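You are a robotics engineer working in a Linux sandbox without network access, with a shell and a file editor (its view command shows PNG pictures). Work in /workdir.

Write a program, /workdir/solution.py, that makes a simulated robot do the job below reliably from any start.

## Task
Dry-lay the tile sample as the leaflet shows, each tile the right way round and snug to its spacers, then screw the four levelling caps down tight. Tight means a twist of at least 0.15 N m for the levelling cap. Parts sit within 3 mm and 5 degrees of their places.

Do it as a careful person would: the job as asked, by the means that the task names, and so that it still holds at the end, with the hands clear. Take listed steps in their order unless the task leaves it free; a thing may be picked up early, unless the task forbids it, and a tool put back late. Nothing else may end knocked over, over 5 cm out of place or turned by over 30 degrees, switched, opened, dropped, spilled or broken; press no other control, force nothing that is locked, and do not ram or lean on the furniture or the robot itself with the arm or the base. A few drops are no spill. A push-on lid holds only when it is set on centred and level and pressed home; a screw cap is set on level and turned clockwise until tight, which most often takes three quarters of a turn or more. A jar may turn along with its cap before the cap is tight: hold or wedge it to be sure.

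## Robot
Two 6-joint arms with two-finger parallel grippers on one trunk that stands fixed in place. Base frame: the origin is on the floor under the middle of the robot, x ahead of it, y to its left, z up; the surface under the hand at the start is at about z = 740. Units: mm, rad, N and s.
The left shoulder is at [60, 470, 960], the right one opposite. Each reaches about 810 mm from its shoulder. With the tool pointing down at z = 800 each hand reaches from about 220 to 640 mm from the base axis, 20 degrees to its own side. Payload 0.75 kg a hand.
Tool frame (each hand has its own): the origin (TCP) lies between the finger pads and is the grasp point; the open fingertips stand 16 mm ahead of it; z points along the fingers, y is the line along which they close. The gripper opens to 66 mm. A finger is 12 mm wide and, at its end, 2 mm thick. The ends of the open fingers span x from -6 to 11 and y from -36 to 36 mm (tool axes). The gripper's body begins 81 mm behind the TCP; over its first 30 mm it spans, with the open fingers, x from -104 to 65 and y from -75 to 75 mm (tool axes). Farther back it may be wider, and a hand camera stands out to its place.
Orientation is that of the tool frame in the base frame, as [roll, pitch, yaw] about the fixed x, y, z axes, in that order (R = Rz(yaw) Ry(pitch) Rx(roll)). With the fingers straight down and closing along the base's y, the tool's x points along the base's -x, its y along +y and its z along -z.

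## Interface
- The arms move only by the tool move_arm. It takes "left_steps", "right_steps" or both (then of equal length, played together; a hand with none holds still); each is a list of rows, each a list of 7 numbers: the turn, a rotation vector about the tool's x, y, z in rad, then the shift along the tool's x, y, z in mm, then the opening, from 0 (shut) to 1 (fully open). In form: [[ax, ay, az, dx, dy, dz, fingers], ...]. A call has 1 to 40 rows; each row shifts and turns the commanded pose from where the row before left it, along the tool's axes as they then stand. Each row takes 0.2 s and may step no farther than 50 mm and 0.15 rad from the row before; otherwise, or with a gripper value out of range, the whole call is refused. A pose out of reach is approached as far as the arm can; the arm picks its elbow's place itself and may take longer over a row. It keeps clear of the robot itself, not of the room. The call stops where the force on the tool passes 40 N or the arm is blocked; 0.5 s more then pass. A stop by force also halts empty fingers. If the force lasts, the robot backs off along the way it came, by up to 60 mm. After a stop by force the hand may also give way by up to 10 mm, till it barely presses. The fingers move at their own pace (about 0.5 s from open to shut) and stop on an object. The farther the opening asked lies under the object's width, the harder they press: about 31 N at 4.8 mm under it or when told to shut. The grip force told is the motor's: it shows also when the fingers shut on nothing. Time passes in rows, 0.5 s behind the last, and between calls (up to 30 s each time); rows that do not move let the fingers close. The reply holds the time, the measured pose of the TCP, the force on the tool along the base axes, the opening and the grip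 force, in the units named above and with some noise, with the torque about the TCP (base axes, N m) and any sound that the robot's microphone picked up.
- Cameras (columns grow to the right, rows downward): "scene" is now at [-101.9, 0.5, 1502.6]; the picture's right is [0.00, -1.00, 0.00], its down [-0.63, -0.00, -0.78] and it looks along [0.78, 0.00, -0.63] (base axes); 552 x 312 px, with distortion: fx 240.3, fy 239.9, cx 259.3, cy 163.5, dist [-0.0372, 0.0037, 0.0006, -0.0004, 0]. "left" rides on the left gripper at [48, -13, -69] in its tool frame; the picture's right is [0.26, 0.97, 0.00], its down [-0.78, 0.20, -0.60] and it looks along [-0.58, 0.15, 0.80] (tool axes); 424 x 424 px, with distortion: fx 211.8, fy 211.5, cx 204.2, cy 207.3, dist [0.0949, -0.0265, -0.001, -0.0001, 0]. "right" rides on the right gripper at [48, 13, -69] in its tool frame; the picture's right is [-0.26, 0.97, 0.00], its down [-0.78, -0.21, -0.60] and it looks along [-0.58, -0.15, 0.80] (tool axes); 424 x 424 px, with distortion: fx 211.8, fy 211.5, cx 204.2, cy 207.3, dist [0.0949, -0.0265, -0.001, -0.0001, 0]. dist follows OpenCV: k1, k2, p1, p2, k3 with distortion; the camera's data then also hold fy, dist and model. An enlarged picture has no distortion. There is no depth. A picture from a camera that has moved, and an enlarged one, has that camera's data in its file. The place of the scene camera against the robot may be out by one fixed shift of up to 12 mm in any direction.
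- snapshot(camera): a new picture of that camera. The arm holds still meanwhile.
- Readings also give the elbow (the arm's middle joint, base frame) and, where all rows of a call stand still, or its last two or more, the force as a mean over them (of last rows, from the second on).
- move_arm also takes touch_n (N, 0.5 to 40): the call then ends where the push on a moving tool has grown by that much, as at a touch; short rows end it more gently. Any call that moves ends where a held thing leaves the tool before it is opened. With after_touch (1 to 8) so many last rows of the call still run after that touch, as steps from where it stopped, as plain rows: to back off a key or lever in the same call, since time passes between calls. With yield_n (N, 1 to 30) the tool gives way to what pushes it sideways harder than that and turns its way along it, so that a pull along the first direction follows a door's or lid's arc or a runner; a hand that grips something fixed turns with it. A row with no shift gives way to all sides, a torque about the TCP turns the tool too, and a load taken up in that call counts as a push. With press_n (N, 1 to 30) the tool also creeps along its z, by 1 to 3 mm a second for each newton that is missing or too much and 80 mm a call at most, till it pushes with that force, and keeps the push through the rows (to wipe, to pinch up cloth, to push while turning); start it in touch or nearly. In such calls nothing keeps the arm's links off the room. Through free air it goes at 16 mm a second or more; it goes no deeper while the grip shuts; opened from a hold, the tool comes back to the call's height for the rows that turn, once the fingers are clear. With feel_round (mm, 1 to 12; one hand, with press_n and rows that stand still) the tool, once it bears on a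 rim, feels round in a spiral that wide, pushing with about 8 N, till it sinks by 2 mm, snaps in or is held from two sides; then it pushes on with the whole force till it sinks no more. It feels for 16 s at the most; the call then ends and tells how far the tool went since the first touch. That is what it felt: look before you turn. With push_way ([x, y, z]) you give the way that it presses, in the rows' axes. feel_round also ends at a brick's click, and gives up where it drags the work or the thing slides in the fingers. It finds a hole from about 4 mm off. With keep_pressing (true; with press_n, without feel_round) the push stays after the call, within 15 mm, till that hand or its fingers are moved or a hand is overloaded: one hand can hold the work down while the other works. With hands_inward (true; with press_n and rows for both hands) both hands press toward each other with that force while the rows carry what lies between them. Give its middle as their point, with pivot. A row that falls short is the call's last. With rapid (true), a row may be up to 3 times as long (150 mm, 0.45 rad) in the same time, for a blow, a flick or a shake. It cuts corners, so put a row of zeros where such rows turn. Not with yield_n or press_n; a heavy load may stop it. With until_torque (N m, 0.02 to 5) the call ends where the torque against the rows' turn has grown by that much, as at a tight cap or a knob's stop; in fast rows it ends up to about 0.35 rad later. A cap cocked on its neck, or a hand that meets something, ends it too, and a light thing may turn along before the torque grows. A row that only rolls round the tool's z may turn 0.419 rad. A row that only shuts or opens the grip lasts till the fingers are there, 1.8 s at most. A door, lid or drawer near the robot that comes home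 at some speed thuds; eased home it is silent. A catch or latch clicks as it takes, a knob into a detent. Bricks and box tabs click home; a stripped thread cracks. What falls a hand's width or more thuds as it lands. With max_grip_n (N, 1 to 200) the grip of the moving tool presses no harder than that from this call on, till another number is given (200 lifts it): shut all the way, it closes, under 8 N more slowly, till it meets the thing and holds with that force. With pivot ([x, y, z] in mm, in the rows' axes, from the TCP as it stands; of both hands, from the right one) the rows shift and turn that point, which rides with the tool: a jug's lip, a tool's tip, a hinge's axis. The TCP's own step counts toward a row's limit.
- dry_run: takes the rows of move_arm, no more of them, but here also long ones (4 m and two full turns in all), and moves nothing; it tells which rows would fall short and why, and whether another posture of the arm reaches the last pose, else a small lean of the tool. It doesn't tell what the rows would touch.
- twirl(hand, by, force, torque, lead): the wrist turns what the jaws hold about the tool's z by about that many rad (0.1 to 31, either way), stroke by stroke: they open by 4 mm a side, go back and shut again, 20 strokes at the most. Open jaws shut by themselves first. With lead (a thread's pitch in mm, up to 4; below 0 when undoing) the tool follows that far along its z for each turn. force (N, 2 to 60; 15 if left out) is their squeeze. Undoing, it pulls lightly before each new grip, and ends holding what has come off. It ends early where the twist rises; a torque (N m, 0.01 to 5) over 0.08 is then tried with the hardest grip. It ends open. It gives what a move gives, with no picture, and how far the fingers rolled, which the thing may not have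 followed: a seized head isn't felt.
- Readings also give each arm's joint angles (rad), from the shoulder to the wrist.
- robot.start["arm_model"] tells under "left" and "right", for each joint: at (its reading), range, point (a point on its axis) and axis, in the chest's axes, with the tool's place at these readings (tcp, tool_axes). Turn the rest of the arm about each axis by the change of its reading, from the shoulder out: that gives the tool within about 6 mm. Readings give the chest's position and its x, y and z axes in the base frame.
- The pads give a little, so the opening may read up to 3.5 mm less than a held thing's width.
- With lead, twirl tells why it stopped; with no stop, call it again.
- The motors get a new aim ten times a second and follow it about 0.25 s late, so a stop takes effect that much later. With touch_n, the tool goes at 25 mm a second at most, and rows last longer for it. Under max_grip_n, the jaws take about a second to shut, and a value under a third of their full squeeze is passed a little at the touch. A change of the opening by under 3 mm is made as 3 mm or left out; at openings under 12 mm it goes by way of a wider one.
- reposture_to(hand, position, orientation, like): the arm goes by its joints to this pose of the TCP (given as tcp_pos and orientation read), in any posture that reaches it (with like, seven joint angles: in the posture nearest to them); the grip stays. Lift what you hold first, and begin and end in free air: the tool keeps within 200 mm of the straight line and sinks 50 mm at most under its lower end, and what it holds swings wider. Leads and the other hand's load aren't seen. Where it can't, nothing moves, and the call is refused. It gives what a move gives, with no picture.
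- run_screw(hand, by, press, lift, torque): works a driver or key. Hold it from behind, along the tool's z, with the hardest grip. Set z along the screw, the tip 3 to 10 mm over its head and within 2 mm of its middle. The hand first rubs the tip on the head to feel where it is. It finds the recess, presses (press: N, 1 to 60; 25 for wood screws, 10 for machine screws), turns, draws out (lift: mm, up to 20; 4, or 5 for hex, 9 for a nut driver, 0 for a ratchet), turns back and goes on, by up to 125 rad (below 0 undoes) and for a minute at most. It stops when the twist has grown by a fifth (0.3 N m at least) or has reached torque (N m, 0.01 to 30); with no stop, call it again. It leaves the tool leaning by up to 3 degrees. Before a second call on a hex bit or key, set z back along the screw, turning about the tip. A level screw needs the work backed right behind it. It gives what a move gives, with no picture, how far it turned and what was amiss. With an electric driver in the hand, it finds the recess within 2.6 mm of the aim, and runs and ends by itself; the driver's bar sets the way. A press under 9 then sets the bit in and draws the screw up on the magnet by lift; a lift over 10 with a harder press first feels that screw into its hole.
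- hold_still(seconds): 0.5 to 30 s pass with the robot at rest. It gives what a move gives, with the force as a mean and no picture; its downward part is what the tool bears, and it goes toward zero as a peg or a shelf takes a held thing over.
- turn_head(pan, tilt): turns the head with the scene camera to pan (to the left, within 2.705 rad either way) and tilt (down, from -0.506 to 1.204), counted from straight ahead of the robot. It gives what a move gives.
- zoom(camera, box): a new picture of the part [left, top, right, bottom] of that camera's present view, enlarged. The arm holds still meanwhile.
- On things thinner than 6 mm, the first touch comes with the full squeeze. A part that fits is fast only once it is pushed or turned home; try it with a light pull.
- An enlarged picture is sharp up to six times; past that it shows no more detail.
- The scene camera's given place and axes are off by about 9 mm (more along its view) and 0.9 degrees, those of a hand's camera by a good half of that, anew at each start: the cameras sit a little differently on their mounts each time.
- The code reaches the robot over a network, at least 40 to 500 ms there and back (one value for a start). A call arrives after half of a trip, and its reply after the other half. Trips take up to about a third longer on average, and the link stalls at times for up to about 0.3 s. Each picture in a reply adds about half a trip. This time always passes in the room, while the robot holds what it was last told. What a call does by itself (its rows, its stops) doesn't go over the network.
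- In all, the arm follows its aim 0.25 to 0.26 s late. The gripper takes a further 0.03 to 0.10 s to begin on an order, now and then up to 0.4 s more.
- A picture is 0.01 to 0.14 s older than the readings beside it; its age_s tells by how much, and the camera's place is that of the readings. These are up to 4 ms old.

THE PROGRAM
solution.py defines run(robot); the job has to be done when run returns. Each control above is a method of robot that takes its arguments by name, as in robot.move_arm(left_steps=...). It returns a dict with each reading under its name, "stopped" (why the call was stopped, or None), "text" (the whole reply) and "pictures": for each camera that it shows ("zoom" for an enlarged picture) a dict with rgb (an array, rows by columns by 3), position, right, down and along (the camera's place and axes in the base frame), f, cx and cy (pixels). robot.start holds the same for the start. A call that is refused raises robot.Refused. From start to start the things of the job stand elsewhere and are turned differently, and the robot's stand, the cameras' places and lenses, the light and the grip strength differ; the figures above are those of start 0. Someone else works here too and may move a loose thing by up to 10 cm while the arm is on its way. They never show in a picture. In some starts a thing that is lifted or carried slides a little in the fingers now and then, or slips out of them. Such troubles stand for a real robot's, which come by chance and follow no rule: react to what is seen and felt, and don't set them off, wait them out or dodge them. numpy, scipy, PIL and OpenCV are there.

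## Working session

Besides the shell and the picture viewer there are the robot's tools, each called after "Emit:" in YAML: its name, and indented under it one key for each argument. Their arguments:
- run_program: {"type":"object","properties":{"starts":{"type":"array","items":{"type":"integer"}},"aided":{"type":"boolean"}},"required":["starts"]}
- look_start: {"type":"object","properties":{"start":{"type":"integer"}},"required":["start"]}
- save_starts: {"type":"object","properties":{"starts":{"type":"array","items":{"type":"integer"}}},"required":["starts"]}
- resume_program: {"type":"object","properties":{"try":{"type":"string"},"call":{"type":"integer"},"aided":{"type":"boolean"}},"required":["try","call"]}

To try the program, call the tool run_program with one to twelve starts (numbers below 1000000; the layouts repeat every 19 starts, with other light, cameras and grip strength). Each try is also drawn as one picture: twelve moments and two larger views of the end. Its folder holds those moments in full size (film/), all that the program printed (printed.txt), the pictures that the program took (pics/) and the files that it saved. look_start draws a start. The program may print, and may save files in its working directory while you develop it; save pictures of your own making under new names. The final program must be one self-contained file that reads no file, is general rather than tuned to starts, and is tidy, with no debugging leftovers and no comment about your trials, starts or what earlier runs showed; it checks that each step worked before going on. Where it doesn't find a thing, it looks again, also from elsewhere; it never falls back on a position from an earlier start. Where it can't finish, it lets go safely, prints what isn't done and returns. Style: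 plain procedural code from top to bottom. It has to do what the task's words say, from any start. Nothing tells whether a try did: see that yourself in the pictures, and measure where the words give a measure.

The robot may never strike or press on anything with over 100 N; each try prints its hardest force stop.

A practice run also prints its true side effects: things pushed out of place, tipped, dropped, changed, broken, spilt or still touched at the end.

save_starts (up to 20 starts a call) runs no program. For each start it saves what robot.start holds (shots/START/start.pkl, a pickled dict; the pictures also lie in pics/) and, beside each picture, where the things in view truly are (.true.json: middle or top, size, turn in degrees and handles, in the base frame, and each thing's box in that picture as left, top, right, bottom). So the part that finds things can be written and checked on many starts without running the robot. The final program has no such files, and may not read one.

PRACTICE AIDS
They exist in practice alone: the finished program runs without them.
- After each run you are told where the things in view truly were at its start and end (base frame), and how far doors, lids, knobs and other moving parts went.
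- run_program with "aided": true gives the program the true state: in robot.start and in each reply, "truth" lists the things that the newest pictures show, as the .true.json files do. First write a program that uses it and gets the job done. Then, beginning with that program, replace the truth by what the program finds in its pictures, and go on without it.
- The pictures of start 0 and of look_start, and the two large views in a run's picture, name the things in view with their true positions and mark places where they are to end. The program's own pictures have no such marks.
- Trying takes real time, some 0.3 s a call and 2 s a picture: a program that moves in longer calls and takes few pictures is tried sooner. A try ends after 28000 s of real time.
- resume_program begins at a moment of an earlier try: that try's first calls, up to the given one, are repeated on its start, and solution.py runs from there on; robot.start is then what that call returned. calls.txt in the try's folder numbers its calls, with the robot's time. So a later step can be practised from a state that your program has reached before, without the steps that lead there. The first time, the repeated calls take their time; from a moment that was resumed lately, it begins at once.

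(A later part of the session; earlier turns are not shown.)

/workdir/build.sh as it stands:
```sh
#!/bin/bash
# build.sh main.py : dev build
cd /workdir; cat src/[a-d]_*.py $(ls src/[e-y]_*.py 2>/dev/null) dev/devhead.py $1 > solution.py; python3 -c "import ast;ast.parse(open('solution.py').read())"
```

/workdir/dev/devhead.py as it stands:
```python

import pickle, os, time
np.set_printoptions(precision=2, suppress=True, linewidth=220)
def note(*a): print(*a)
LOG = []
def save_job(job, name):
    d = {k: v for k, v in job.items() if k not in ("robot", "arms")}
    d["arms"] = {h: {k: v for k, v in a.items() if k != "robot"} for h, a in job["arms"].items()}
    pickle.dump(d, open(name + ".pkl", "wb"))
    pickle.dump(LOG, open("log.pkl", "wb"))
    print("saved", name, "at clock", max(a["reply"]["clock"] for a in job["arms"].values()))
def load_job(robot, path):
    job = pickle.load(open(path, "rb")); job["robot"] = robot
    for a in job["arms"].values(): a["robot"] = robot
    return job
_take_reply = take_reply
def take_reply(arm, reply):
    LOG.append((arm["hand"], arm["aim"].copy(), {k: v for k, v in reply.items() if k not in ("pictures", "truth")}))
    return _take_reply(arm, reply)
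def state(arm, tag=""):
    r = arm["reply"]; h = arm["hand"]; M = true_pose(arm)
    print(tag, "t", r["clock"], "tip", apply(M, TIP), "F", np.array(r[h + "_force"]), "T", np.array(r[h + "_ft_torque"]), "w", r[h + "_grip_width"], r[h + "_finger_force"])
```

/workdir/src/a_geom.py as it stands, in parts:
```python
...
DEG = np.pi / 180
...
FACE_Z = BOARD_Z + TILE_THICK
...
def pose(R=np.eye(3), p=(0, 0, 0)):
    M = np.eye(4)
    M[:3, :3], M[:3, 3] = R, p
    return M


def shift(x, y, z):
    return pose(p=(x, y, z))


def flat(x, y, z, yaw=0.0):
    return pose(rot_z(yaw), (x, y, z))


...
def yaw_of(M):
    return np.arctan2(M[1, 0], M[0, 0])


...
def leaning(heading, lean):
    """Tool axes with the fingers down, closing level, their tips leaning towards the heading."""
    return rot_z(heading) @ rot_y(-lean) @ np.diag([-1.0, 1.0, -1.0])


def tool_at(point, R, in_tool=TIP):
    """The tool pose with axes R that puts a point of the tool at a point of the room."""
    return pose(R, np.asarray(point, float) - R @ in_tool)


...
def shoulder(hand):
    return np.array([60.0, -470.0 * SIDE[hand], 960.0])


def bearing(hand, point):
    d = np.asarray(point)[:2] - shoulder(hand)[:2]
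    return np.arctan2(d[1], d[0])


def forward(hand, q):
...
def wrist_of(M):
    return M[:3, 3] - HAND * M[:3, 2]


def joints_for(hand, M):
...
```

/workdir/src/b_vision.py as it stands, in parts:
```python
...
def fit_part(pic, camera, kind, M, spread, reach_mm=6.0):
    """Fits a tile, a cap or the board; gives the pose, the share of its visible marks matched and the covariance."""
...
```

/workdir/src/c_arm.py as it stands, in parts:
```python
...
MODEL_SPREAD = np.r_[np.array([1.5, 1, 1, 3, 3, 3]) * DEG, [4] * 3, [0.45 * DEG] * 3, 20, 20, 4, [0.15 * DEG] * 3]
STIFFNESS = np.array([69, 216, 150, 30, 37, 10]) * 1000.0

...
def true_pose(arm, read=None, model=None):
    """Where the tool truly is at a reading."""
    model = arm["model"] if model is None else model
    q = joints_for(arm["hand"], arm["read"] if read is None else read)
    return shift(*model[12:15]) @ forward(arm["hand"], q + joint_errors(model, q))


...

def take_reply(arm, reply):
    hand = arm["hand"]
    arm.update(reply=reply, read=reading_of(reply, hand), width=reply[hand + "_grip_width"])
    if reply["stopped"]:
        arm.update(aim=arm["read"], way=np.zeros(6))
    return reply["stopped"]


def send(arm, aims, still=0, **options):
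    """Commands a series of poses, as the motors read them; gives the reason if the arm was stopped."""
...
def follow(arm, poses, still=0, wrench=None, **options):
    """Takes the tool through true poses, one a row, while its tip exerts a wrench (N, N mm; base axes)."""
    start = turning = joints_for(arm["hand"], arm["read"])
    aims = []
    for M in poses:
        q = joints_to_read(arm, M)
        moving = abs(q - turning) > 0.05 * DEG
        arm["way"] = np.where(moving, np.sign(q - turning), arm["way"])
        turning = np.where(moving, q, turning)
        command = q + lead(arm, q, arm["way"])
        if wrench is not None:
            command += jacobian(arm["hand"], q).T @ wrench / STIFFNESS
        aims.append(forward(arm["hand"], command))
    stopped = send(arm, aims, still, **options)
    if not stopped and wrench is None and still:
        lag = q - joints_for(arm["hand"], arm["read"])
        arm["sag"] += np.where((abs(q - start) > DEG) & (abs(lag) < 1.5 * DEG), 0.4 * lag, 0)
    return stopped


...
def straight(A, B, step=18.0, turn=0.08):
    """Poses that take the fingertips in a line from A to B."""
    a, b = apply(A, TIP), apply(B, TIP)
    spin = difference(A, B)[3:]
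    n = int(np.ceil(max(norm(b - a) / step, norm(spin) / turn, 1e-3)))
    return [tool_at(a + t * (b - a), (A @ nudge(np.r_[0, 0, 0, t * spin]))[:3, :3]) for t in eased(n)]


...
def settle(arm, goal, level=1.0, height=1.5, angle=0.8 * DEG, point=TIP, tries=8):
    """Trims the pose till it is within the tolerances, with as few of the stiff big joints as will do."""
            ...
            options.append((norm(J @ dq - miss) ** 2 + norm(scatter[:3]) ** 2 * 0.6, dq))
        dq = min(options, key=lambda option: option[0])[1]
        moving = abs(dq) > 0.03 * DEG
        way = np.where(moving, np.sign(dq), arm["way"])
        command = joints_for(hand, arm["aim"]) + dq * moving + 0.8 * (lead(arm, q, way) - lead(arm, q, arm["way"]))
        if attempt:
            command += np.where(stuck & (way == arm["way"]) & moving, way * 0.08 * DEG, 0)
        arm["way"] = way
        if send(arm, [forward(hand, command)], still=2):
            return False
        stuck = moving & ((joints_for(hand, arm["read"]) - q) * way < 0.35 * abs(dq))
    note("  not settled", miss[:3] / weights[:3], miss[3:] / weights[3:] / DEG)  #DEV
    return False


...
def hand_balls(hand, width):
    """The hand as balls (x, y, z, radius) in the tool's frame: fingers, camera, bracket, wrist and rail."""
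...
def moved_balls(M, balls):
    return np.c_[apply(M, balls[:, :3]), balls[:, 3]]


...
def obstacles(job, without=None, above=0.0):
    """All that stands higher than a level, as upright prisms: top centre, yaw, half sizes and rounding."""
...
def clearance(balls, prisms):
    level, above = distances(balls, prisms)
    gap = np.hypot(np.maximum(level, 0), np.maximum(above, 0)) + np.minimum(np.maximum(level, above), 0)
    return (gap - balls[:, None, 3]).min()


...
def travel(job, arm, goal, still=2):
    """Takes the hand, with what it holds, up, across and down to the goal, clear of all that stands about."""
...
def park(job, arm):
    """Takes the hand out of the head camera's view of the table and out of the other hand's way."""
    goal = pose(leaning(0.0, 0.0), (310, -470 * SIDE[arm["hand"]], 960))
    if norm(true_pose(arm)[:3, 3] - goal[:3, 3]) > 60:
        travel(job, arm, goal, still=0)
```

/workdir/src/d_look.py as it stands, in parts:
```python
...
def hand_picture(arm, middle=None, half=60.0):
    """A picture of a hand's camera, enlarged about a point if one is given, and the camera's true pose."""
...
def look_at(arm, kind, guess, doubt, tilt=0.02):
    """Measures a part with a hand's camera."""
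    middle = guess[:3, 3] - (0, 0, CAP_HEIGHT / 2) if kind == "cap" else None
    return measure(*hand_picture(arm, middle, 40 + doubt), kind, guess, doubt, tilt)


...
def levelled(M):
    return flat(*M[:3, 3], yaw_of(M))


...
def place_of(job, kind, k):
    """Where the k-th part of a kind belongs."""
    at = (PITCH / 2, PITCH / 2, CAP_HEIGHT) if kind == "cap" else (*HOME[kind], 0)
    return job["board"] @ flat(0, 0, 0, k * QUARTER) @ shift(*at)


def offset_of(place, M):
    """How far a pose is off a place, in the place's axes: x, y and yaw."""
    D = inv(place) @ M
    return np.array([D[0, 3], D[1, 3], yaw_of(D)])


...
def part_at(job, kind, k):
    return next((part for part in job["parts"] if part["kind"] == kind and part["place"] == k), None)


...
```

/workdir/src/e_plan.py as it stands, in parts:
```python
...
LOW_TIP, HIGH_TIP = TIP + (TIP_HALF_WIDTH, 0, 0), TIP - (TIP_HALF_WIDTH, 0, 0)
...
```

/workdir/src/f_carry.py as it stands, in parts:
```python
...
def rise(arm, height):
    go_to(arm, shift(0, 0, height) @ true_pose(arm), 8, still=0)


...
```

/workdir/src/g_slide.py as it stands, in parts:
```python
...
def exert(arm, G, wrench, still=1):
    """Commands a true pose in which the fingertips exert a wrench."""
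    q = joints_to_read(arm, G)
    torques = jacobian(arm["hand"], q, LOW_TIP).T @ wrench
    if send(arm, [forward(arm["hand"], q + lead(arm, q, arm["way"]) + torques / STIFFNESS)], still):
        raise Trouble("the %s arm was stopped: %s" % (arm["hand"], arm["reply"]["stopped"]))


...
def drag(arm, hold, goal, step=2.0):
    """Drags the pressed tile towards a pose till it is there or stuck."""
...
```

View /workdir/runs/020_start0/film.png

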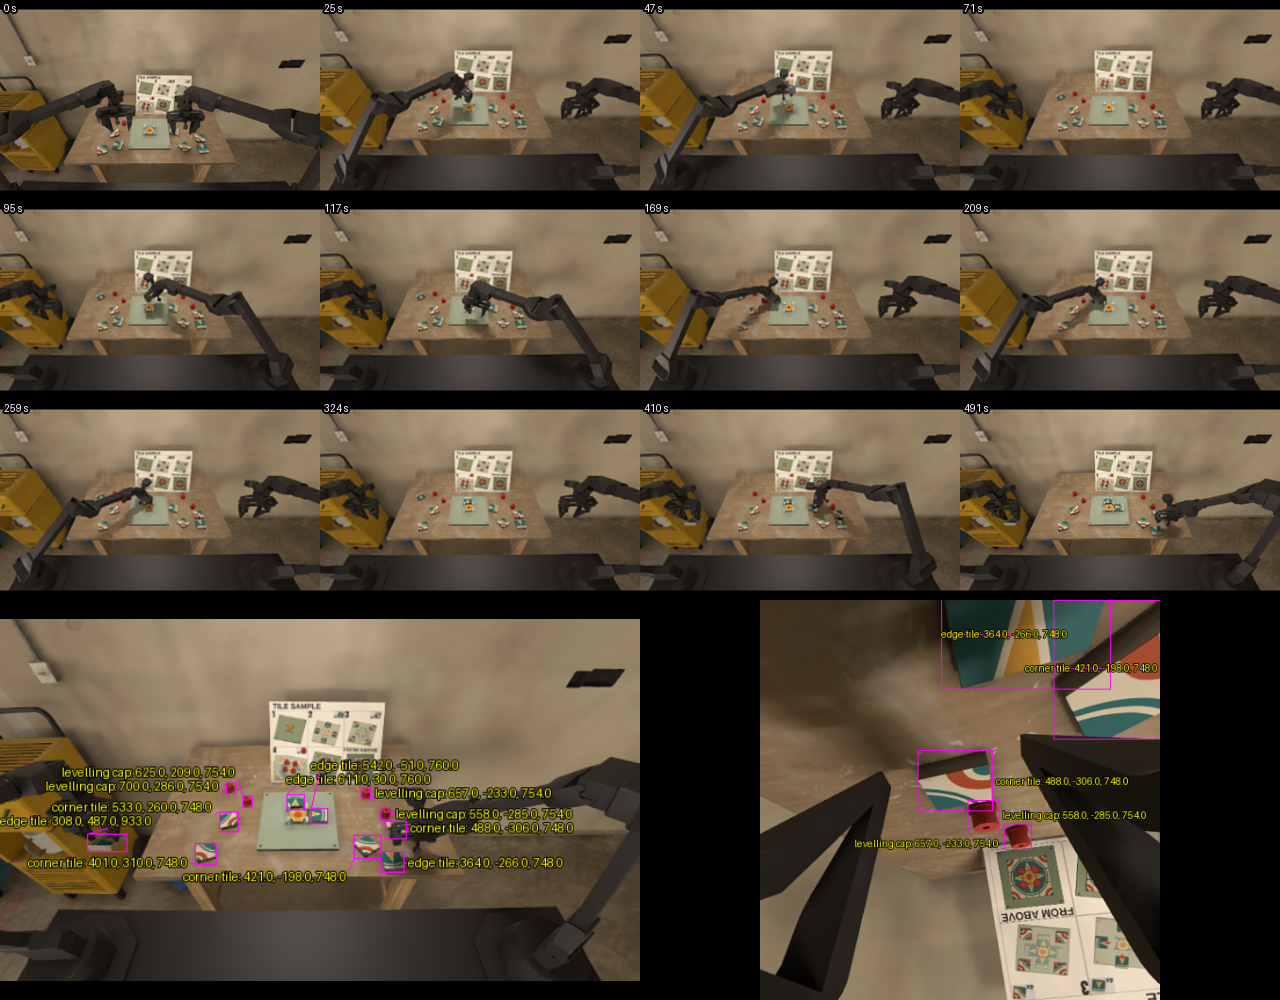

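```bash
cd /workdir && python3 - <<'E'
import pickle,numpy as np
exec(open('src/a_geom.py').read())
np.set_printoptions(precision=2, suppress=True, linewidth=220)
L=pickle.load(open('runs/020_start0/log.pkl','rb'))
seen=0
for hand,aim,r in L:
    extra=[l for l in r['text'].split('\n') if l.split(':')[0] not in r and not l.startswith(('left joints','right joints','truth'))]
    if 160<r['clock']<330:
        M=pose(Rotation.from_euler("xyz", r[hand + "_orientation"]).as_matrix(), r[hand + "_tcp_pos"])
        print(r['clock'],joints_for(hand,M)/DEG,(joints_for(hand,aim)-joints_for(hand,M))/DEG,round(norm(wrist_of(aim)-shoulder(hand))),[e[:150] for e in extra][:2])
E
grep -n "at \[" runs/020_start0/printed.txt | cut -c1-120 | head -70
```

```text
161.0 [ 39.63  60.97  46.21 -25.77  53.99  47.34] [-0.28 -2.07  0.73 -0.24 -0.64 -0.1 ] 577 []
165.9 [ 30.38  54.03  62.82  21.35  29.35 -36.98] [-0.26 -0.04  0.62 -0.06 -0.82 -0.33] 544 []
168.5 [ 30.31  55.24  62.36  23.33  27.89 -38.9 ] [-0.2   0.17  0.18 -0.73 -0.76  0.1 ] 546 []
170.0 [ 30.24  55.47  62.47  23.52  28.42 -39.45] [-0.2   2.39  1.91 -1.25  1.24  0.36] 542 []
171.8 [ 30.29  55.56  62.05  22.71  29.24 -38.48] [ 3.14  2.57  1.64  0.15  1.   -0.02] 543 []
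173.0 [ 30.38  55.82  61.39  21.8   29.89 -37.51] [ 2.96  2.38  1.53  0.7  -0.33 -0.52] 545 []
174.3 [ 30.78  56.06  61.3   22.68  28.96 -38.18] [ 2.84  2.08  1.13 -0.17 -0.02  0.36] 546 []
175.6 [ 31.21  56.56  60.36  21.8   29.02 -36.98] [ 2.55  1.94  1.29  0.13  0.11 -0.09] 548 []
176.8 [ 31.38  56.9   59.44  20.65  29.79 -35.67] [ 2.77  2.18  1.33  0.27 -0.02 -0.09] 550 []
178.1 [ 31.59  57.28  58.73  20.37  29.94 -35.19] [ 2.82  2.    1.52  0.19 -0.16 -0.  ] 551 []
179.4 [ 31.63  57.39  58.46  20.04  30.16 -34.8 ] [ 3.11  2.2   1.29  0.08 -0.02  0.26] 552 []
180.6 [ 32.09  57.92  57.48  19.67  30.36 -34.17] [ 2.95  1.87  1.71  0.12 -0.27  0.18] 554 []
181.9 [ 32.32  58.21  56.9   18.78  30.4  -33.07] [ 2.75  2.09  1.33  0.28  0.13 -0.06] 556 []
183.2 [ 32.4   58.31  56.63  18.61  30.54 -32.84] [ 3.08  2.24  1.2  -0.02  0.29  0.43] 556 []
184.4 [ 32.75  58.67  55.93  18.2   30.79 -32.33] [2.96 2.11 1.34 0.07 0.12 0.43] 558 []
185.8 [ 32.86  58.99  55.3   18.02  30.96 -31.94] [ 2.71  2.15  1.1  -0.25  0.01  0.55] 559 []
187.0 [ 33.03  59.1   55.07  17.14  30.97 -30.85] [2.97 2.32 0.87 0.3  0.35 0.06] 560 []
188.4 [ 33.48  59.59  54.17  16.63  31.03 -30.08] [2.8  2.03 1.19 0.29 0.22 0.03] 561 []
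189.7 [ 33.56  60.14  52.95  16.33  31.92 -29.76] [ 2.83  2.03  1.43 -0.11 -0.15  0.57] 563 []
190.9 [ 33.63  60.18  52.93  16.14  31.72 -29.36] [ 3.06  2.31  0.91 -0.08  0.5   0.5 ] 564 []
192.2 [ 33.82  60.45  52.35  15.61  31.93 -28.72] [3.2  2.29 0.92 0.01 0.39 0.54] 566 []
193.5 [ 33.86  60.78  51.46  14.89  32.9  -28.03] [ 3.46  2.23  1.21  0.42 -0.43  0.37] 567 []
194.7 [ 33.86  60.99  51.2   14.99  32.61 -27.94] [ 3.67  2.05  1.11  0.35 -0.4   0.4 ] 567 []
196.0 [ 33.9   60.97  51.25  14.64  32.48 -27.66] [4.17 2.22 0.95 0.6  0.09 0.5 ] 568 []
197.3 [ 33.93  61.21  50.63  14.14  33.13 -27.24] [ 4.4   1.93  1.57  1.18 -0.68  0.14] 568 []
198.6 [ 33.91  61.17  50.7   14.17  33.11 -27.28] [ 4.66  1.97  1.45  1.29 -0.68  0.16] 568 []
199.9 [ 33.91  61.2   50.62  14.14  33.16 -27.25] [ 4.83  1.91  1.57  1.42 -0.77  0.1 ] 568 []
201.2 [ 33.89  61.17  50.75  14.35  32.99 -27.26] [ 5.05  1.96  1.43  1.28 -0.52  0.15] 568 []
202.4 [ 33.88  61.15  50.83  14.48  32.83 -27.38] [ 5.25  1.98  1.37  1.12 -0.34  0.4 ] 568 []
203.7 [ 33.85  61.26  50.56  14.54  33.15 -27.44] [ 5.49  1.89  1.65  1.12 -0.57  0.51] 568 []
205.5 [ 33.91  61.53  49.72  13.78  34.12 -26.81] [3.73 2.39 1.76 0.77 0.28 0.39] 569 []
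206.8 [ 33.88  61.72  49.32  13.76  34.4  -26.7 ] [ 3.99  2.43  1.45  0.54 -0.07  0.77] 570 []
208.0 [ 33.89  61.86  49.06  13.65  34.47 -26.12] [ 4.32  2.26  1.47  0.74 -0.49  0.31] 571 []
209.2 [ 33.93  62.03  48.89  13.67  34.11 -25.77] [ 4.67  2.05  1.48  0.55 -0.43  0.38] 571 []
210.6 [ 33.97  62.16  48.61  13.35  34.2  -25.26] [ 5.1   2.06  1.64  0.61 -0.27  0.43] 571 []
211.8 [ 33.99  62.17  48.57  13.2   34.13 -24.97] [ 5.39  2.09  1.65  0.97 -0.11  0.03] 571 []
213.1 [ 33.98  62.19  48.51  13.26  34.19 -25.07] [ 5.67  2.09  1.74  0.87 -0.09  0.32] 571 []
214.4 [ 33.98  62.16  48.62  13.36  34.01 -25.16] [5.89 2.13 1.63 0.89 0.16 0.39] 571 []
215.6 [ 33.98  62.16  48.62  13.36  34.01 -25.16] [6.13 2.17 1.61 0.94 0.27 0.47] 571 []
216.9 [ 33.97  62.1   48.8   13.5   33.8  -25.29] [6.36 2.24 1.45 0.89 0.54 0.62] 571 []
218.2 [ 33.94  62.15  48.7   13.65  33.88 -25.39] [6.63 2.19 1.57 0.83 0.52 0.75] 571 []
219.4 [ 33.95  62.13  48.75  13.65  33.86 -25.39] [6.85 2.23 1.55 0.93 0.66 0.76] 571 []
220.7 [ 33.94  62.11  48.78  13.66  33.84 -25.41] [7.08 2.25 1.53 1.   0.71 0.81] 571 []
222.5 [ 33.95  62.94  46.71  13.15  35.92 -24.43] [ 4.3   1.88  3.11  0.75 -0.55  0.11] 572 []
223.7 [ 34.02  62.95  46.73  13.    35.75 -24.02] [ 4.51  2.14  2.55  0.56 -0.21  0.32] 573 []
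224.9 [ 35.1   63.43  45.84  12.48  35.86 -23.41] [ 3.77  1.84  2.88  0.67 -0.42  0.42] 574 []
226.3 [ 35.56  64.68  43.5   11.33  36.29 -22.01] [ 2.14  1.96  2.07 -0.18 -0.26  0.9 ] 579 []
227.6 [ 35.81  65.14  42.34   9.74  37.14 -19.83] [2.94 2.51 1.57 0.5  0.16 0.54] 581 []
228.8 [ 36.16  65.83  41.21   9.3   37.   -18.57] [3.16 2.04 1.97 0.26 0.04 0.46] 582 []
230.1 [ 36.4   66.    40.79   7.98  37.26 -17.22] [3.59 2.5  1.38 0.79 0.59 0.48] 584 []
231.4 [ 37.01  66.98  38.83   7.55  38.07 -16.54] [ 3.28  1.81  2.54  0.69 -0.25  0.62] 585 []
232.7 [ 37.31  67.82  37.07   6.8   38.79 -15.07] [2.72 2.21 1.82 0.38 0.17 0.36] 588 []
233.9 [ 37.47  67.78  37.23   6.09  38.46 -14.17] [3.19 3.03 0.24 0.44 1.36 0.56] 590 []
234.9 [ 37.45  67.87  37.09   6.09  38.51 -14.18] [ 3.51  3.31 -0.64 -0.01  1.31  1.25] 591 []
236.2 [ 37.81  68.5   35.9    6.04  38.9  -14.12] [3.35 2.65 0.15 0.1  0.37 1.25] 592 []
237.4 [ 37.92  68.59  35.9    5.94  38.39 -13.81] [ 3.    3.21 -1.43 -0.09  1.22  1.14] 593 []
238.7 [ 37.98  68.7   35.7    5.84  38.35 -13.76] [ 3.32  3.59 -2.32 -0.25  1.57  1.62] 595 []
239.8 [ 38.01  68.63  35.89   5.81  38.11 -13.67] [ 3.48  4.1  -3.42 -0.35  2.2   1.79] 595 []
241.0 [ 38.04  68.71  35.72   5.78  38.19 -13.62] [ 3.47  4.01 -3.25 -0.35  2.1   1.79] 595 []
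242.3 [ 38.06  68.73  35.68   5.76  38.21 -13.58] [ 3.46  3.99 -3.21 -0.32  2.09  1.75] 595 []
243.5 [ 38.06  68.81  35.48   5.83  38.39 -13.73] [ 3.43  3.9  -3.01 -0.4   1.89  1.89] 595 []
244.7 [ 38.05  68.85  35.41   5.83  38.43 -13.73] [ 3.37  3.88 -2.97 -0.36  1.85  1.8 ] 595 []
246.0 [ 38.08  68.59  36.06   5.85  37.8  -13.74] [ 3.38  4.14 -3.61 -0.36  2.49  1.81] 595 []
247.2 [ 38.11  68.63  35.97   5.82  37.85 -13.68] [ 3.32  4.08 -3.51 -0.38  2.42  1.8 ] 595 []
248.4 [ 38.14  68.67  35.88   5.78  37.9  -13.63] [ 3.25  4.05 -3.43 -0.37  2.35  1.74] 595 []
249.8 [ 38.13  68.7   35.81   5.9   37.94 -13.81] [ 3.2   4.01 -3.37 -0.5   2.29  1.91] 595 []
251.0 [ 38.15  68.75  35.71   5.93  38.   -13.86] [ 3.11  3.97 -3.29 -0.49  2.23  1.88] 596 []
252.3 [ 38.2   68.64  36.05   5.8   37.58 -13.73] [ 3.    4.08 -3.64 -0.36  2.65  1.7 ] 596 []
253.5 [ 38.23  68.58  36.23   5.8   37.34 -13.75] [ 2.99  4.14 -3.81 -0.4   2.9   1.78] 596 []
255.5 [ 38.41  68.02  37.42   4.8   36.45 -12.84] [-1.96  3.56 -0.89 -1.77  1.88  1.33] 591 []
256.8 [ 38.44  68.14  37.2    4.43  36.52 -12.33] [-1.69  3.77 -1.93 -1.95  1.43  1.94] 593 []
258.1 [ 38.4   68.32  37.1    3.88  35.8  -11.56] [-1.68  3.55 -2.44 -1.56  1.34  1.35] 593 []
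259.3 [ 38.39  68.45  36.85   3.88  35.93 -11.57] [-1.5   3.38 -2.18 -1.88  1.06  1.82] 593 []
260.6 [ 38.4   68.36  37.04   3.77  35.76 -11.38] [-1.55  3.46 -2.36 -1.78  1.25  1.62] 593 []
261.9 [ 38.41  68.52  36.67   3.71  36.08 -11.32] [-1.48  3.3  -1.99 -1.77  0.89  1.66] 593 []
263.1 [ 38.4   68.55  36.6    3.71  36.12 -11.33] [-1.52  3.27 -1.92 -1.78  0.87  1.65] 593 []
264.4 [ 38.4   68.45  36.85   3.77  35.85 -11.38] [-1.51  3.37 -2.17 -1.83  1.14  1.7 ] 593 []
265.6 [ 38.39  68.5   36.68   3.76  35.98 -11.37] [-1.48  3.32 -2.   -1.83  1.01  1.71] 593 []
267.5 [ 38.46  67.88  38.21   3.35  34.62 -10.94] [-0.51  3.78 -1.78 -1.33  2.44  1.24] 591 []
268.7 [38.58 68.15 37.58  2.33 35.04 -9.43] [-0.23  3.99 -2.74 -0.99  1.77  1.11] 593 []
270.0 [38.65 68.47 37.36  1.83 34.13 -8.59] [-0.12  3.71 -3.21 -1.13  2.03  1.19] 594 []
271.4 [38.7  68.7  36.83  1.4  34.49 -7.76] [-0.13  4.47 -4.59 -1.88  2.72  2.22] 596 []
272.6 [38.86 68.77 36.7   0.22 34.4  -6.17] [-0.2   4.88 -5.41 -1.34  3.29  1.63] 597 []
273.9 [38.96 68.75 36.83 -0.49 34.06 -5.14] [-0.21  5.17 -6.13 -1.13  3.83  1.24] 597 []
275.1 [38.99 68.78 36.79 -0.73 34.06 -4.91] [-0.22  5.38 -6.6  -1.23  4.04  1.4 ] 598 []
276.4 [38.99 68.84 36.67 -0.73 34.12 -4.91] [-0.2   5.37 -6.57 -1.27  4.02  1.45] 598 []
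277.6 [39.   68.76 36.86 -0.83 33.89 -4.81] [-0.24  5.53 -6.92 -1.18  4.33  1.35] 598 []
278.9 [39.   68.79 36.8  -0.82 33.92 -4.83] [-0.19  5.56 -7.   -1.2   4.37  1.4 ] 598 []
280.2 [39.   68.79 36.8  -0.82 33.92 -4.83] [-0.17  5.62 -7.11 -1.19  4.42  1.4 ] 598 []
281.5 [38.99 68.83 36.73 -0.81 33.95 -4.84] [-0.16  5.58 -7.04 -1.2   4.38  1.41] 598 []
282.7 [38.99 68.93 36.54 -0.8  34.04 -4.85] [-0.13  5.53 -6.96 -1.19  4.35  1.42] 598 []
284.9 [39.72 64.78 44.16 -2.56 32.19 -1.96] [ 2.81  4.68 -4.1   0.52  3.66  1.21] 587 []
286.9 [39.76 63.69 47.12 -2.16 28.96 -2.83] [-2.71  3.66 -3.25 -1.92  2.74  1.36] 581 []
288.1 [39.24 63.66 47.   -2.52 29.39 -2.55] [-2.42  3.9  -3.49 -1.29  2.62  0.76] 582 []
289.4 [39.23 63.57 47.34 -3.06 28.9  -1.53] [-0.39  4.49 -5.11 -0.67  3.24  0.94] 584 []
290.6 [39.23 63.72 46.93 -3.04 29.32 -1.57] [-0.3   4.91 -5.89 -1.13  3.42  1.66] 585 []
291.9 [39.22 63.96 46.44 -3.   29.57 -1.62] [-0.32  4.89 -5.83 -1.09  3.4   1.6 ] 586 []
293.1 [39.2  64.28 45.88 -2.95 29.82 -1.68] [-0.34  4.76 -5.62 -1.08  3.33  1.59] 587 []
294.3 [39.18 64.28 45.88 -2.93 29.76 -1.71] [-0.33  4.75 -5.62 -1.09  3.39  1.6 ] 587 []
295.6 [39.18 64.32 45.79 -2.93 29.8  -1.71] [-0.33  4.71 -5.53 -1.1   3.35  1.61] 587 []
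296.9 [39.18 64.35 45.74 -2.92 29.83 -1.72] [-0.32  4.69 -5.48 -1.1   3.32  1.62] 587 []
298.1 [39.17 64.37 45.69 -2.91 29.85 -1.74] [-0.31  4.66 -5.43 -1.11  3.29  1.63] 587 []
299.4 [39.18 64.4  45.57 -2.91 29.94 -1.73] [-0.31  4.63 -5.31 -1.11  3.2   1.63] 587 []
300.6 [39.17 64.43 45.52 -2.9  29.97 -1.74] [-0.3   4.61 -5.26 -1.11  3.18  1.64] 587 []
301.9 [39.17 64.39 45.65 -2.89 29.76 -1.75] [-0.29  4.65 -5.4  -1.12  3.39  1.64] 587 []
303.9 [39.34 62.86 48.88 -2.79 27.85 -1.65] [ 3.49  4.28 -2.18  0.19  3.35  1.41] 577 []
305.1 [39.47 62.85 49.37 -3.14 26.53 -1.06] [ 2.23  4.13 -4.14 -0.57  2.74  1.58] 579 []
306.4 [39.49 62.84 49.43 -3.26 26.35 -1.02] [ 2.38  4.41 -4.73 -1.14  3.22  2.56] 580 []
307.7 [39.54 62.94 49.14 -3.57 26.73 -0.59] [ 2.36  4.34 -4.49 -0.84  2.86  2.17] 580 []
308.9 [39.61 62.94 49.14 -4.   26.69  0.02] [ 2.36  4.36 -4.54 -0.56  2.92  1.79] 580 []
310.2 [39.63 62.99 49.06 -4.16 26.72  0.18] [ 2.41  4.35 -4.54 -0.66  2.92  1.97] 580 []
311.4 [39.66 63.09 48.85 -4.31 26.88  0.33] [ 2.41  4.26 -4.37 -0.55  2.77  1.89] 581 []
312.6 [39.69 63.13 48.76 -4.51 26.94  0.61] [ 2.4   4.25 -4.34 -0.43  2.75  1.73] 581 []
313.9 [39.77 63.16 48.71 -5.09 26.93  1.36] [ 2.36  4.24 -4.32  0.03  2.77  1.13] 581 []
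315.4 [39.82 61.84 51.53 -4.75 25.16  0.57] [ 0.75  2.43 -2.26 -0.48  1.8   1.03] 573 []
316.6 [39.81 61.72 51.88 -4.51 24.81  0.36] [ 0.19  1.37 -3.35 -1.01  1.71  1.17] 574 []
317.9 [39.82 57.68 56.42 -4.07 24.28 -0.39] [ 0.21  0.53 -3.59 -0.47  1.38  0.42] 566 []
324.1 [ -3.22 -13.58 124.73  -2.06  71.55  -7.01] [ 2.29 -0.03 -0.22 -1.05 -0.12  2.93] 333 []
66:     at [13.9  88.05  0.08] pull [ 2.02 -0.13] F [-8.55  6.15 17.4 ] M -0
67:     at [14.02 87.42  0.09] pull [ 4.76 -0.37] F [-11.44   5.75  18.  ] M -0
68:     at [13.84 82.06 -0.08] pull [ 4.85 -0.19] F [-11.48   4.45  17.3 ] M -1
69:     at [14.12 77.41 -0.01] pull [3.88 0.07] F [-8.99  4.81 16.3 ] M 7
70:     at [14.31 75.84  0.04] pull [4.59 0.06] F [-13.71   4.53  16.9 ] M 4
71:     at [14.7  72.95  0.02] pull [4.38 0.12] F [-11.49   4.97  15.6 ] M 1
72:     at [14.84 72.6   0.05] pull [ 5.34 -0.01] F [-10.91   5.01  17.2 ] M 2
73:     at [14.25 66.94 -0.14] pull [4.54 0.2 ] F [-10.02   5.35  17.  ] M 0
74:     at [14.79 64.96  0.08] pull [4.48 0.2 ] F [-14.06   4.76  17.4 ] M 9
75:     at [14.87 64.02  0.06] pull [4.98 0.12] F [-10.49   5.61  18.1 ] M -1
76:     at [13.94 59.99 -0.16] pull [5.02 0.25] F [-6.52  5.51 15.1 ] M -1
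77:     at [14.63 58.12 -0.09] pull [5.11 0.25] F [-12.72   5.29  16.2 ] M 9
78:     at [14.64 57.37  0.21] pull [5.93 0.16] F [-12.98   5.46  17.2 ] M 6
79:     at [14.26 52.23  0.14] pull [5.12 0.33] F [-11.61   4.67  15.1 ] M -8
80:     at [14.72 50.21 -0.09] pull [4.95 0.33] F [-13.1    5.79  16.3 ] M -5
81:     at [14.93 49.69  0.13] pull [5.52 0.22] F [-12.93   6.04  17.3 ] M 6
82:     at [15.09 47.72  0.18] pull [5.95 0.1 ] F [-14.14   5.61  16.2 ] M -5
83:     at [15.16 47.52  0.12] pull [ 7.41 -0.13] F [-20.96   6.84  19.7 ] M -7
84:     at [16.44 46.73  0.3 ] pull [ 7.68 -0.45] F [-16.74   6.4   19.  ] M -5
85:     at [16.65 46.85  0.38] pull [ 8.33 -0.84] F [-18.71   9.18  18.6 ] M -13
86:     at [16.8  46.79  0.31] pull [ 8.72 -1.23] F [-22.29   9.61  20.1 ] M -16
87:     at [16.81 47.    0.32] pull [ 8.86 -1.56] F [-10.69  10.35  18.1 ] M -13
88:     at [16.9  46.89  0.31] pull [ 8.8  -1.88] F [-16.59  11.03  18.  ] M -13
89:     at [16.92 46.89  0.45] pull [ 8.73 -2.18] F [-9.09 11.55 16.9 ] M -13
90:     at [17.07 46.81  0.46] pull [ 8.64 -2.51] F [-9.51 11.61 18.4 ] M -19
91:     at [17.11 46.77  0.38] pull [ 8.54 -2.84] F [-16.83  10.85  18.7 ] M -19
95:     at [16.52 46.99 -1.72] pull [ 3.69 -0.98] F [-12.02   8.47  18.2 ] M 5
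96:     at [16.97 46.86 -1.69] pull [ 5.58 -1.26] F [-19.62   8.25  21.5 ] M 14
97:     at [17.4  46.49 -1.3 ] pull [ 7.04 -1.56] F [-21.38  10.43  21.1 ] M 13
98:     at [18.35 45.58 -0.97] pull [ 7.26 -1.85] F [-15.8   9.   19.4] M -4
99:     at [18.81 45.24 -0.76] pull [ 7.39 -2.21] F [-19.32   9.35  19.  ] M -18
100:     at [19.1  45.13 -0.59] pull [ 7.39 -2.59] F [-16.29  11.14  19.6 ] M -26
101:     at [19.2  45.13 -0.65] pull [ 7.35 -2.98] F [-9.93 11.18 18.6 ] M -32
102:     at [19.24 44.95 -0.64] pull [ 7.15 -3.36] F [-11.15  11.63  17.5 ] M -30
103:     at [19.24 44.95 -0.64] pull [ 7.06 -3.76] F [-9.93 13.17 17.8 ] M -30
104:     at [19.29 44.97 -0.63] pull [ 6.95 -4.16] F [-1.94 14.7  17.3 ] M -30
105:     at [19.38 44.96 -0.64] pull [ 6.73 -4.56] F [-11.67  13.49  17.  ] M -30
106:     at [19.29 44.96 -0.64] pull [ 6.6  -4.95] F [-3.1  15.07 17.3 ] M -29
107:     at [19.29 45.06 -0.64] pull [ 6.54 -5.36] F [ 0.11 14.48 15.9 ] M -30
111:     at [18.41 45.45 -1.85] pull [ 2.24 -1.66] F [-14.27   7.26  20.6 ] M 5
112:     at [18.5  44.92 -1.6 ] pull [ 3.26 -1.83] F [-13.59   9.15  20.6 ] M 10
113:     at [13.03 33.79 -2.41] pull [ 2.71 -1.09] F [-5.52  6.86 17.9 ] M 2
114:     at [15.   27.84 -2.25] pull [ 2.02 -0.77] F [-14.92   3.35  17.3 ] M 56
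115:     at [15.39 26.89 -1.48] pull [ 3.72 -0.76] F [-16.79   4.41  18.9 ] M 69
116:     at [15.88 22.33 -0.96] pull [ 3.08 -0.66] F [-3.63  5.8  17.5 ] M 42
117:     at [15.85 21.8  -0.58] pull [ 4.12 -0.72] F [-5.64  7.01 16.5 ] M 27
118:     at [13.85 14.39 -0.93] pull [ 3.12 -0.37] F [-10.31   6.42  16.1 ] M 15
119:     at [14.28 10.8  -0.42] pull [ 2.9  -0.24] F [-4.04  4.57 17.4 ] M 43
120:     at [14.38 10.39 -0.  ] pull [ 4.4  -0.26] F [-3.06  6.68 17.7 ] M 20
121:     at [14.57 10.39 -0.  ] pull [ 6.91 -0.39] F [-3.89  6.12 17.4 ] M 0
122:     at [13.28  5.69 -0.39] pull [ 7.62 -0.21] F [-8.92  5.05 16.3 ] M 0
123:     at [13.67  4.27 -0.2 ] pull [ 8.67 -0.16] F [-0.89  5.26 13.3 ] M 18
124:     at [13.8   3.46 -0.25] pull [ 9.   -0.16] F [-9.09  5.68 15.2 ] M 10
125:     at [13.74  3.16 -0.18] pull [ 9.   -0.18] F [-8.45  5.7  14.7 ] M 12
126:     at [13.72  2.85 -0.18] pull [ 9.   -0.19] F [-7.81  4.93 13.  ] M 9
127:     at [13.62  2.64 -0.19] pull [ 9.   -0.19] F [-6.29  5.29 12.6 ] M 9
128:     at [13.51  2.44 -0.31] pull [ 9.   -0.18] F [-6.48  4.74 12.1 ] M 9
129:     at [13.6   2.44 -0.31] pull [ 9.   -0.17] F [-10.94   5.69  13.6 ] M 15
130:     at [13.51  2.37 -0.24] pull [ 9.   -0.16] F [ 9.01  5.76 11.9 ] M 15
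131:     at [13.4   2.06 -0.25] pull [ 9.   -0.14] F [ 8.61  5.3  11.5 ] M 12
132:     at [13.29  1.75 -0.25] pull [ 9.  -0.1] F [-5.76  4.03 12.9 ] M 12
133:     at [13.2   1.55 -0.36] pull [ 9.   -0.06] F [-11.19   3.63  13.3 ] M 12
134:     at [13.1   1.24 -0.42] pull [ 9. -0.] F [-11.23   3.99  13.5 ] M 17
135:     at [13.17  1.07 -0.33] pull [9.   0.04] F [ 5.5   6.35 13.5 ] M 20
136:     at [13.12  0.78 -0.34] pull [9.   0.09] F [ 7.35  4.78 12.5 ] M 16
140:     at [13.12  2.37 -4.88] pull [5.64 0.13] F [15.86 -3.77 12.9 ] M 84
141:     at [13.57  2.46 -4.63] pull [9.   0.27] F [-2.98 -3.29 15.2 ] M 96
142:     at [16.17  2.79 -4.08] pull [9.   0.21] F [ 1.84 -4.07 13.  ] M 87
143:     at [16.46  2.68 -4.08] pull [9.   0.18] F [-14.39  -3.69  15.  ] M 66
144:     at [16.46  2.78 -3.96] pull [9.   0.15] F [-5.77 -4.17 14.2 ] M 66
```

```bash
cd /workdir && python3 - <<'E'
import sys,pickle; sys.argv=['x','0','0']
exec(open('dev/p1.py').read())
np.set_printoptions(precision=1)
for lean in (23,30,35,40,45,50):
    out=[]
    for lim in (64,66,67,68,69):
        r=600
        while joints_for('left',tool_at((60+r,470,768),leaning(0,lean*DEG),LOW_TIP))[1]<lim*DEG: r+=1
        out.append(r)
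    G=tool_at((0,0,0),leaning(0,lean*DEG),LOW_TIP); b=moved_balls(G,hand_balls('left',50))[238:]
    print(lean,out,'camera low',b[0,2]-b[0,3],b[0,:2])
job=pickle.load(open('runs/020_start0/down0.pkl','rb'))
arm=job['arms']['left']; tile=[p for p in job['parts'] if p['place']==0][0]; P=place_of(job,'edge',0)
M=tile['pose']; h=bearing('left',M[:3,3])-12*DEG; grip=inv(tool_at(M[:3,3],leaning(h,40*DEG),LOW_TIP))@M
pr=obstacles(job,tile,FACE_Z)
for y in range(88,-1,-8):
    G=P@flat(15,y,0)@inv(grip); b=moved_balls(G,hand_balls('left',50)); print(y,round(clearance(b[:238],pr),1),round(clearance(b[238:],pr),1))
for f in ('008_start0/cal','020_start0/cal'):
    j=pickle.load(open(f'runs/{f}.pkl','rb')); print(j['board'][:3,3],[a['model'][12:15] for a in j['arms'].values()])
E
grep -h "^model\|^board" runs/00[5-7]*/printed.txt; ls runs/020_start0/pics | grep png | tr '\n' ' '
```

```text
23 [664, 668, 670, 672, 674] camera low 50.25983818700291 [-77. -14.]
30 [685, 690, 692, 694, 696] camera low 40.374337148168365 [-84.6 -14. ]
35 [698, 704, 706, 709, 711] camera low 32.78047901333059 [-89.3 -14. ]
40 [710, 716, 719, 721, 724] camera low 24.807761374926322 [-93.3 -14. ]
45 [720, 726, 729, 732, 735] camera low 16.516861428242365 [-96.6 -14. ]
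50 [728, 735, 738, 741, 744] camera low 7.970877928055202 [-99.1 -14. ]
88 35.3 53.5
80 28.8 48.1
72 23.0 43.3
64 16.1 39.2
56 9.5 35.0
48 5.3 29.7
40 -1.6 25.4
32 -1.8 21.2
24 -0.8 18.0
16 0.5 16.4
8 5.3 16.5
0 11.5 18.4
[529.5  10.  766. ] [array([-19.4,  -6.1,  -1.9]), array([-17.9,  -9.9,  -2.1])]
[528.5  10.  768. ] [array([-20.3,  -6.8,  -1.5]), array([-18. ,  -9.9,  -1. ])]
000_left.png 000_right.png 000_scene.png 006_scene.png 007_zoom.png 008_zoom.png 010_zoom.png 011_zoom.png 012_zoom.png 016_left.png 018_left.png 022_left.png 025_left.png 027_left.png 031_left.png 034_left.png 037_left.png 042_right.png 045_right.png 048_right.png 051_right.png 053_right.png 057_right.png 059_right.png 063_right.png 067_left.png 076_left.png 086_left.png 090_left.png 120_left.png 136_left.png 165_left.png 176_left.png 191_left.png 193_left.png 208_left.png 219_left.png 226_zoom.png 227_zoom.png 228_zoom.png 230_left.png 244_left.png 252_left.png 259_left.png 265_zoom.png 266_zoom.png 267_zoom.png 270_right.png 280_right.png 287_right.png 291_right.png 296_right.png 312_right.png 319_zoom.png 320_zoom.png 321_zoom.png 323_right.png 
```

```bash
cd /workdir && python3 - <<'E'
s=open('src/c_arm.py').read()
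s=s.replace('''def take_reply(arm, reply):''','''def aim_for(arm, command):
    """The pose to command for these joint angles; a command beyond a joint's range would be lost track of."""
    return forward(arm["hand"], np.clip(command, *JOINT_RANGE))


def take_reply(arm, reply):''')
s=s.replace('aims.append(forward(arm["hand"], command))','aims.append(aim_for(arm, command))')
s=s.replace('send(arm, [forward(hand, command)], still=2)','send(arm, [aim_for(arm, command)], still=2)')
s=s.replace('''STIFFNESS = np''','''JOINT_RANGE = np.array([[-170, -100, 15, -170, 3, -173], [170, 69.9, 175, 170, 125, 173]]) * DEG
STIFFNESS = np''')
open('src/c_arm.py','w').write(s)
s=open('src/g_slide.py').read()
s=s.replace('[forward(arm["hand"], q + lead','[aim_for(arm, q + lead')
open('src/g_slide.py','w').write(s)
E
awk '$0 ~ /16[01]\.|43[2-4]\.|12[23]\./' runs/020_start0/calls.txt | cut -c1-120; head -5 runs/020_start0/calls.txt | cut -c1-200
cat > dev/n2.py <<'E'
TRACE = False
def run(robot):
    job = load_job(robot, "/workdir/runs/020_start0/down3.pkl")
    tile = part_at(job, "edge", 3); kind = "edge"; home = place_of(job, kind, 3)
    arm = job["arms"]["right"]
    global PRESS_N
    for lean, opening, N in ((25, 48, 15.0), (38, 48, 15.0), (25, 36, 15.0), (25, 48, 24.0)):
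        PRESS_N = N
        print("CASE", lean, opening, N)
        M = tile["pose"]
        grip = inv(tool_at(M[:3, 3], leaning(bearing("right", M[:3, 3]), lean * DEG), LOW_TIP)) @ M
        arm["opening"] = opening
        travel(job, arm, shift(0, 0, 14) @ tile["pose"] @ inv(grip), still=3)
        seen = look_at(arm, kind, tile["pose"], 5)
        tile["pose"] = levelled(seen)
        G = tile["pose"] @ inv(grip)
        settle(arm, shift(0, 0, 8) @ G, 2.0, 4.0, 1.0 * DEG, tries=3)
        follow(arm, straight(true_pose(arm), G, 3), 1, np.zeros(6))
        hold = {"pull": np.zeros(2), "z": seen[2, 3], "wrench": np.array([0, 0, -PRESS_N, 0, 0, 0]), "place": home}
        exert(arm, true_pose(arm), hold["wrench"])
        for goal in ((34, 0, 0), (20, 0, 10), (22, -16, 0), (22, 2, -10), (20, -10, 0), None):
            pic, camera = hand_picture(arm)
            seen = fit_part(pic, camera, kind, tile["pose"], (4, 4, 3, .02, .02, .15), 6)[0]
            print("  hand", offset_of(home, tile["pose"]) * [1, 1, 57.3], "tile", offset_of(home, seen) * [1, 1, 57.3], "t", arm["reply"]["clock"], "next", goal)
            tile["pose"] = flat(*seen[:2, 3], hold["z"], yaw_of(seen))
            hold["grip"] = inv(true_pose(arm)) @ tile["pose"]
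            if goal is None: break
            drag(arm, hold, home @ flat(goal[0], goal[1], 0, goal[2] * DEG))
            tile["pose"] = levelled(true_pose(arm) @ hold["grip"])
        G = true_pose(arm)
        for share in (0.5, 0.0):
            exert(arm, G, share * hold["wrench"] * (0.6, 0.6, 1, 0, 0, 0), 0)
        rise(arm, 14)
    park(job, arm)
    send(arm, [], 2); print("lag", (joints_for("right", arm["aim"]) - joints_for("right", arm["read"])) / DEG)
    A = arm["aim"]
    r = robot.reposture_to(hand="right", position=A[:3, 3].tolist(), orientation=Rotation.from_matrix(A[:3, :3]).as_euler("xyz").tolist(), like=arm["reply"]["right_joint angles"])
    take_reply(arm, r); print(r["text"][:300]); print("lag", (joints_for("right", arm["aim"]) - joints_for("right", arm["read"])) / DEG)
    send(arm, [], 2); print("lag", (joints_for("right", arm["aim"]) - joints_for("right", arm["read"])) / DEG)
E
./build.sh dev/n2.py
```

```text
45 123.2 s move_arm
61 161.0 s move_arm
243 432.1 s move_arm
244 433.5 s move_arm
1 3.7 s move_arm
2 7.6 s move_arm
3 9.1 s turn_head
4 10.4 s hold_still
5 10.9 s snapshot
```

Emit:
resume_program:
  try: "020_start0"
  call: 244
  aided: true

```text
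start 0: the program ran to its end; ended at 630 s after 159 calls; force stops 0; side effects: ts edge2 is still touched; picture: runs/021_start0/film.png
truly, at the start (base frame, mm): edge tile middle [435.0, 218.0, 748.0], turned 168.0 degrees; corner tile middle [401.0, 310.0, 748.0], turned 108.0 degrees; edge tile middle [408.0, -304.0, 748.0], turned 94.0 degrees; corner tile middle [421.0, -198.0, 748.0], turned 124.0 degrees; edge tile middle [672.0, 394.0, 748.0], turned -53.0 degrees; corner tile middle [533.0, 260.0, 748.0], turned -163.0 degrees; edge tile middle [546.0, -146.0, 748.0], turned 166.0 degrees; corner tile middle [488.0, -306.0, 748.0], turned 93.0 degrees; levelling cap middle [700.0, 286.0, 754.0], turned -130.0 degrees; levelling cap middle [625.0, 209.0, 754.0], turned 114.0 degrees; levelling cap middle [558.0, -285.0, 754.0], turned 114.0 degrees; levelling cap middle [657.0, -233.0, 754.0], turned -34.0 degrees
truly, at the end (base frame, mm): edge tile middle [611.0, 30.0, 760.0], turned -92.0 degrees; corner tile middle [401.0, 310.0, 748.0], turned 108.0 degrees; edge tile middle [408.0, -304.0, 748.0], turned 94.0 degrees; corner tile middle [421.0, -198.0, 748.0], turned 124.0 degrees; edge tile middle [308.0, 487.0, 933.0], turned 0.0 degrees; corner tile middle [533.0, 260.0, 748.0], turned -163.0 degrees; edge tile middle [523.0, -65.0, 760.0], turned 178.0 degrees; corner tile middle [488.0, -306.0, 748.0], turned 93.0 degrees; levelling cap middle [700.0, 286.0, 754.0], turned -130.0 degrees; levelling cap middle [625.0, 209.0, 754.0], turned 114.0 degrees; levelling cap middle [558.0, -285.0, 754.0], turned 114.0 degrees; levelling cap middle [657.0, -233.0, 754.0], turned -34.0 degrees
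 -0.62 -0.2 ]
  hand [ 15.72 -16.14  -2.04] tile [ 16.31 -16.91  -2.22] t 476.1 next (34, 0, 0)
  hand [36.23  2.23 -0.46] tile [36.06  2.17 -0.96] t 488.2 next (20, 0, 10)
  hand [20.27  0.09  6.65] tile [20.5   0.13  5.93] t 498.9 next (22, -16, 0)
  hand [ 22.37 -19.53   4.47] tile [ 22.37 -19.35   4.23] t 503.1 next (22, 2, -10)
  hand [20.89  1.2  -5.57] tile [22.18 -1.77  0.26] t 512.4 next (20, -10, 0)
  hand [21.19 -9.74  0.43] tile [21.76 -9.31  0.27] t 514.4 next None
  go right [522.36 -67.33 785.7 ] miss [1.96 1.62 1.72]
CASE 25 36 15.0
  travel right [522.29 -69.79 784.29] miss [2.21 2.84 3.15] rows 7
  measure edge share 0.99 [-0.14 -2.48 -0.18  0.01 -0.03 -0.18]
  settled 2 [1.47 1.07 1.86] [0.29 0.03 0.09]
  hand [ 21.63 -11.79   0.09] tile [ 22.3  -12.36  -0.05] t 527.4 next (34, 0, 0)
  hand [33.66 -0.13  0.55] tile [33.4  -0.27 -0.08] t 542.9 next (20, 0, 10)
  hand [18.96  0.41  6.12] tile [19.72  0.58  4.15] t 557.5 next (22, -16, 0)
  hand [ 20.07 -16.17   3.06] tile [ 19.77 -16.24   2.75] t 560.5 next (22, 2, -10)
  hand [20.26  1.52 -3.8 ] tile [21.03 -0.09  0.31] t 569.8 next (20, -10, 0)
  hand [ 14.99 -15.2   -0.06] tile [ 15.31 -14.53   0.5 ] t 575.5 next None
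  go right [518.12 -60.09 785.85] miss [-0.58 -1.66 -0.82]
CASE 25 48 24.0
  travel right [517.06 -63.28 784.11] miss [-0.42 -0.6  -1.71] rows 8
  measure edge share 1.00 [-0.29 -0.71 -0.06  0.21 -0.04 -0.07]
  settled 1 [ 0.36 -1.43 -0.85] [-0.39  0.07 -0.06]
  hand [ 15.03 -15.24   0.43] tile [ 15.3  -15.58   0.44] t 587.6 next (34, 0, 0)
  hand [38.62  3.85 -1.14] tile [38.05  3.51 -1.07] t 598.4 next (20, 0, 10)
  hand [19.99  0.22  2.68] tile [20.72  0.14  1.1 ] t 604.3 next (22, -16, 0)
  hand [ 22.54 -19.47   0.54] tile [ 22.98 -19.16   0.18] t 607.2 next (22, 2, -10)
  hand [21.66  1.55 -6.76] tile [22.17  0.17 -3.02] t 614.5 next (20, -10, 0)
  hand [ 22.91 -11.62  -1.87] tile [ 23.42 -11.36  -2.38] t 616.5 next None
  go right [518.64 -68.09 786.36] miss [-0.58 -1.15 -0.91]
  travel right [ 305.6 -470.   945. ] miss [ 2.08 -1.68  3.77] rows 23
lag [-0.13 -0.37 -0.07 -1.02  0.33  0.44]
clock: 628.2
left_tcp_pos: [312.0, 490.0, 952.9]
left_orientation: [3.107, -0.08, 3.074]
left_force: [-0.1, 0.1, -0.8]
left_ft_torque: [0.02, 0.01, 0.05]
left_grip_width: 57.3
left_finger_force: 30.6
left_joint angles: [-0.045, -0.227, 0.0, 2.187, -0.045, 1.258, -0.099]
left_elbow: [50.8, 469.9, 126
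lag [ 0.05 -0.34 -0.14 -0.14  0.    0.67]
lag [ 0.03 -0.32 -0.18 -0.08  0.    0.41]
```

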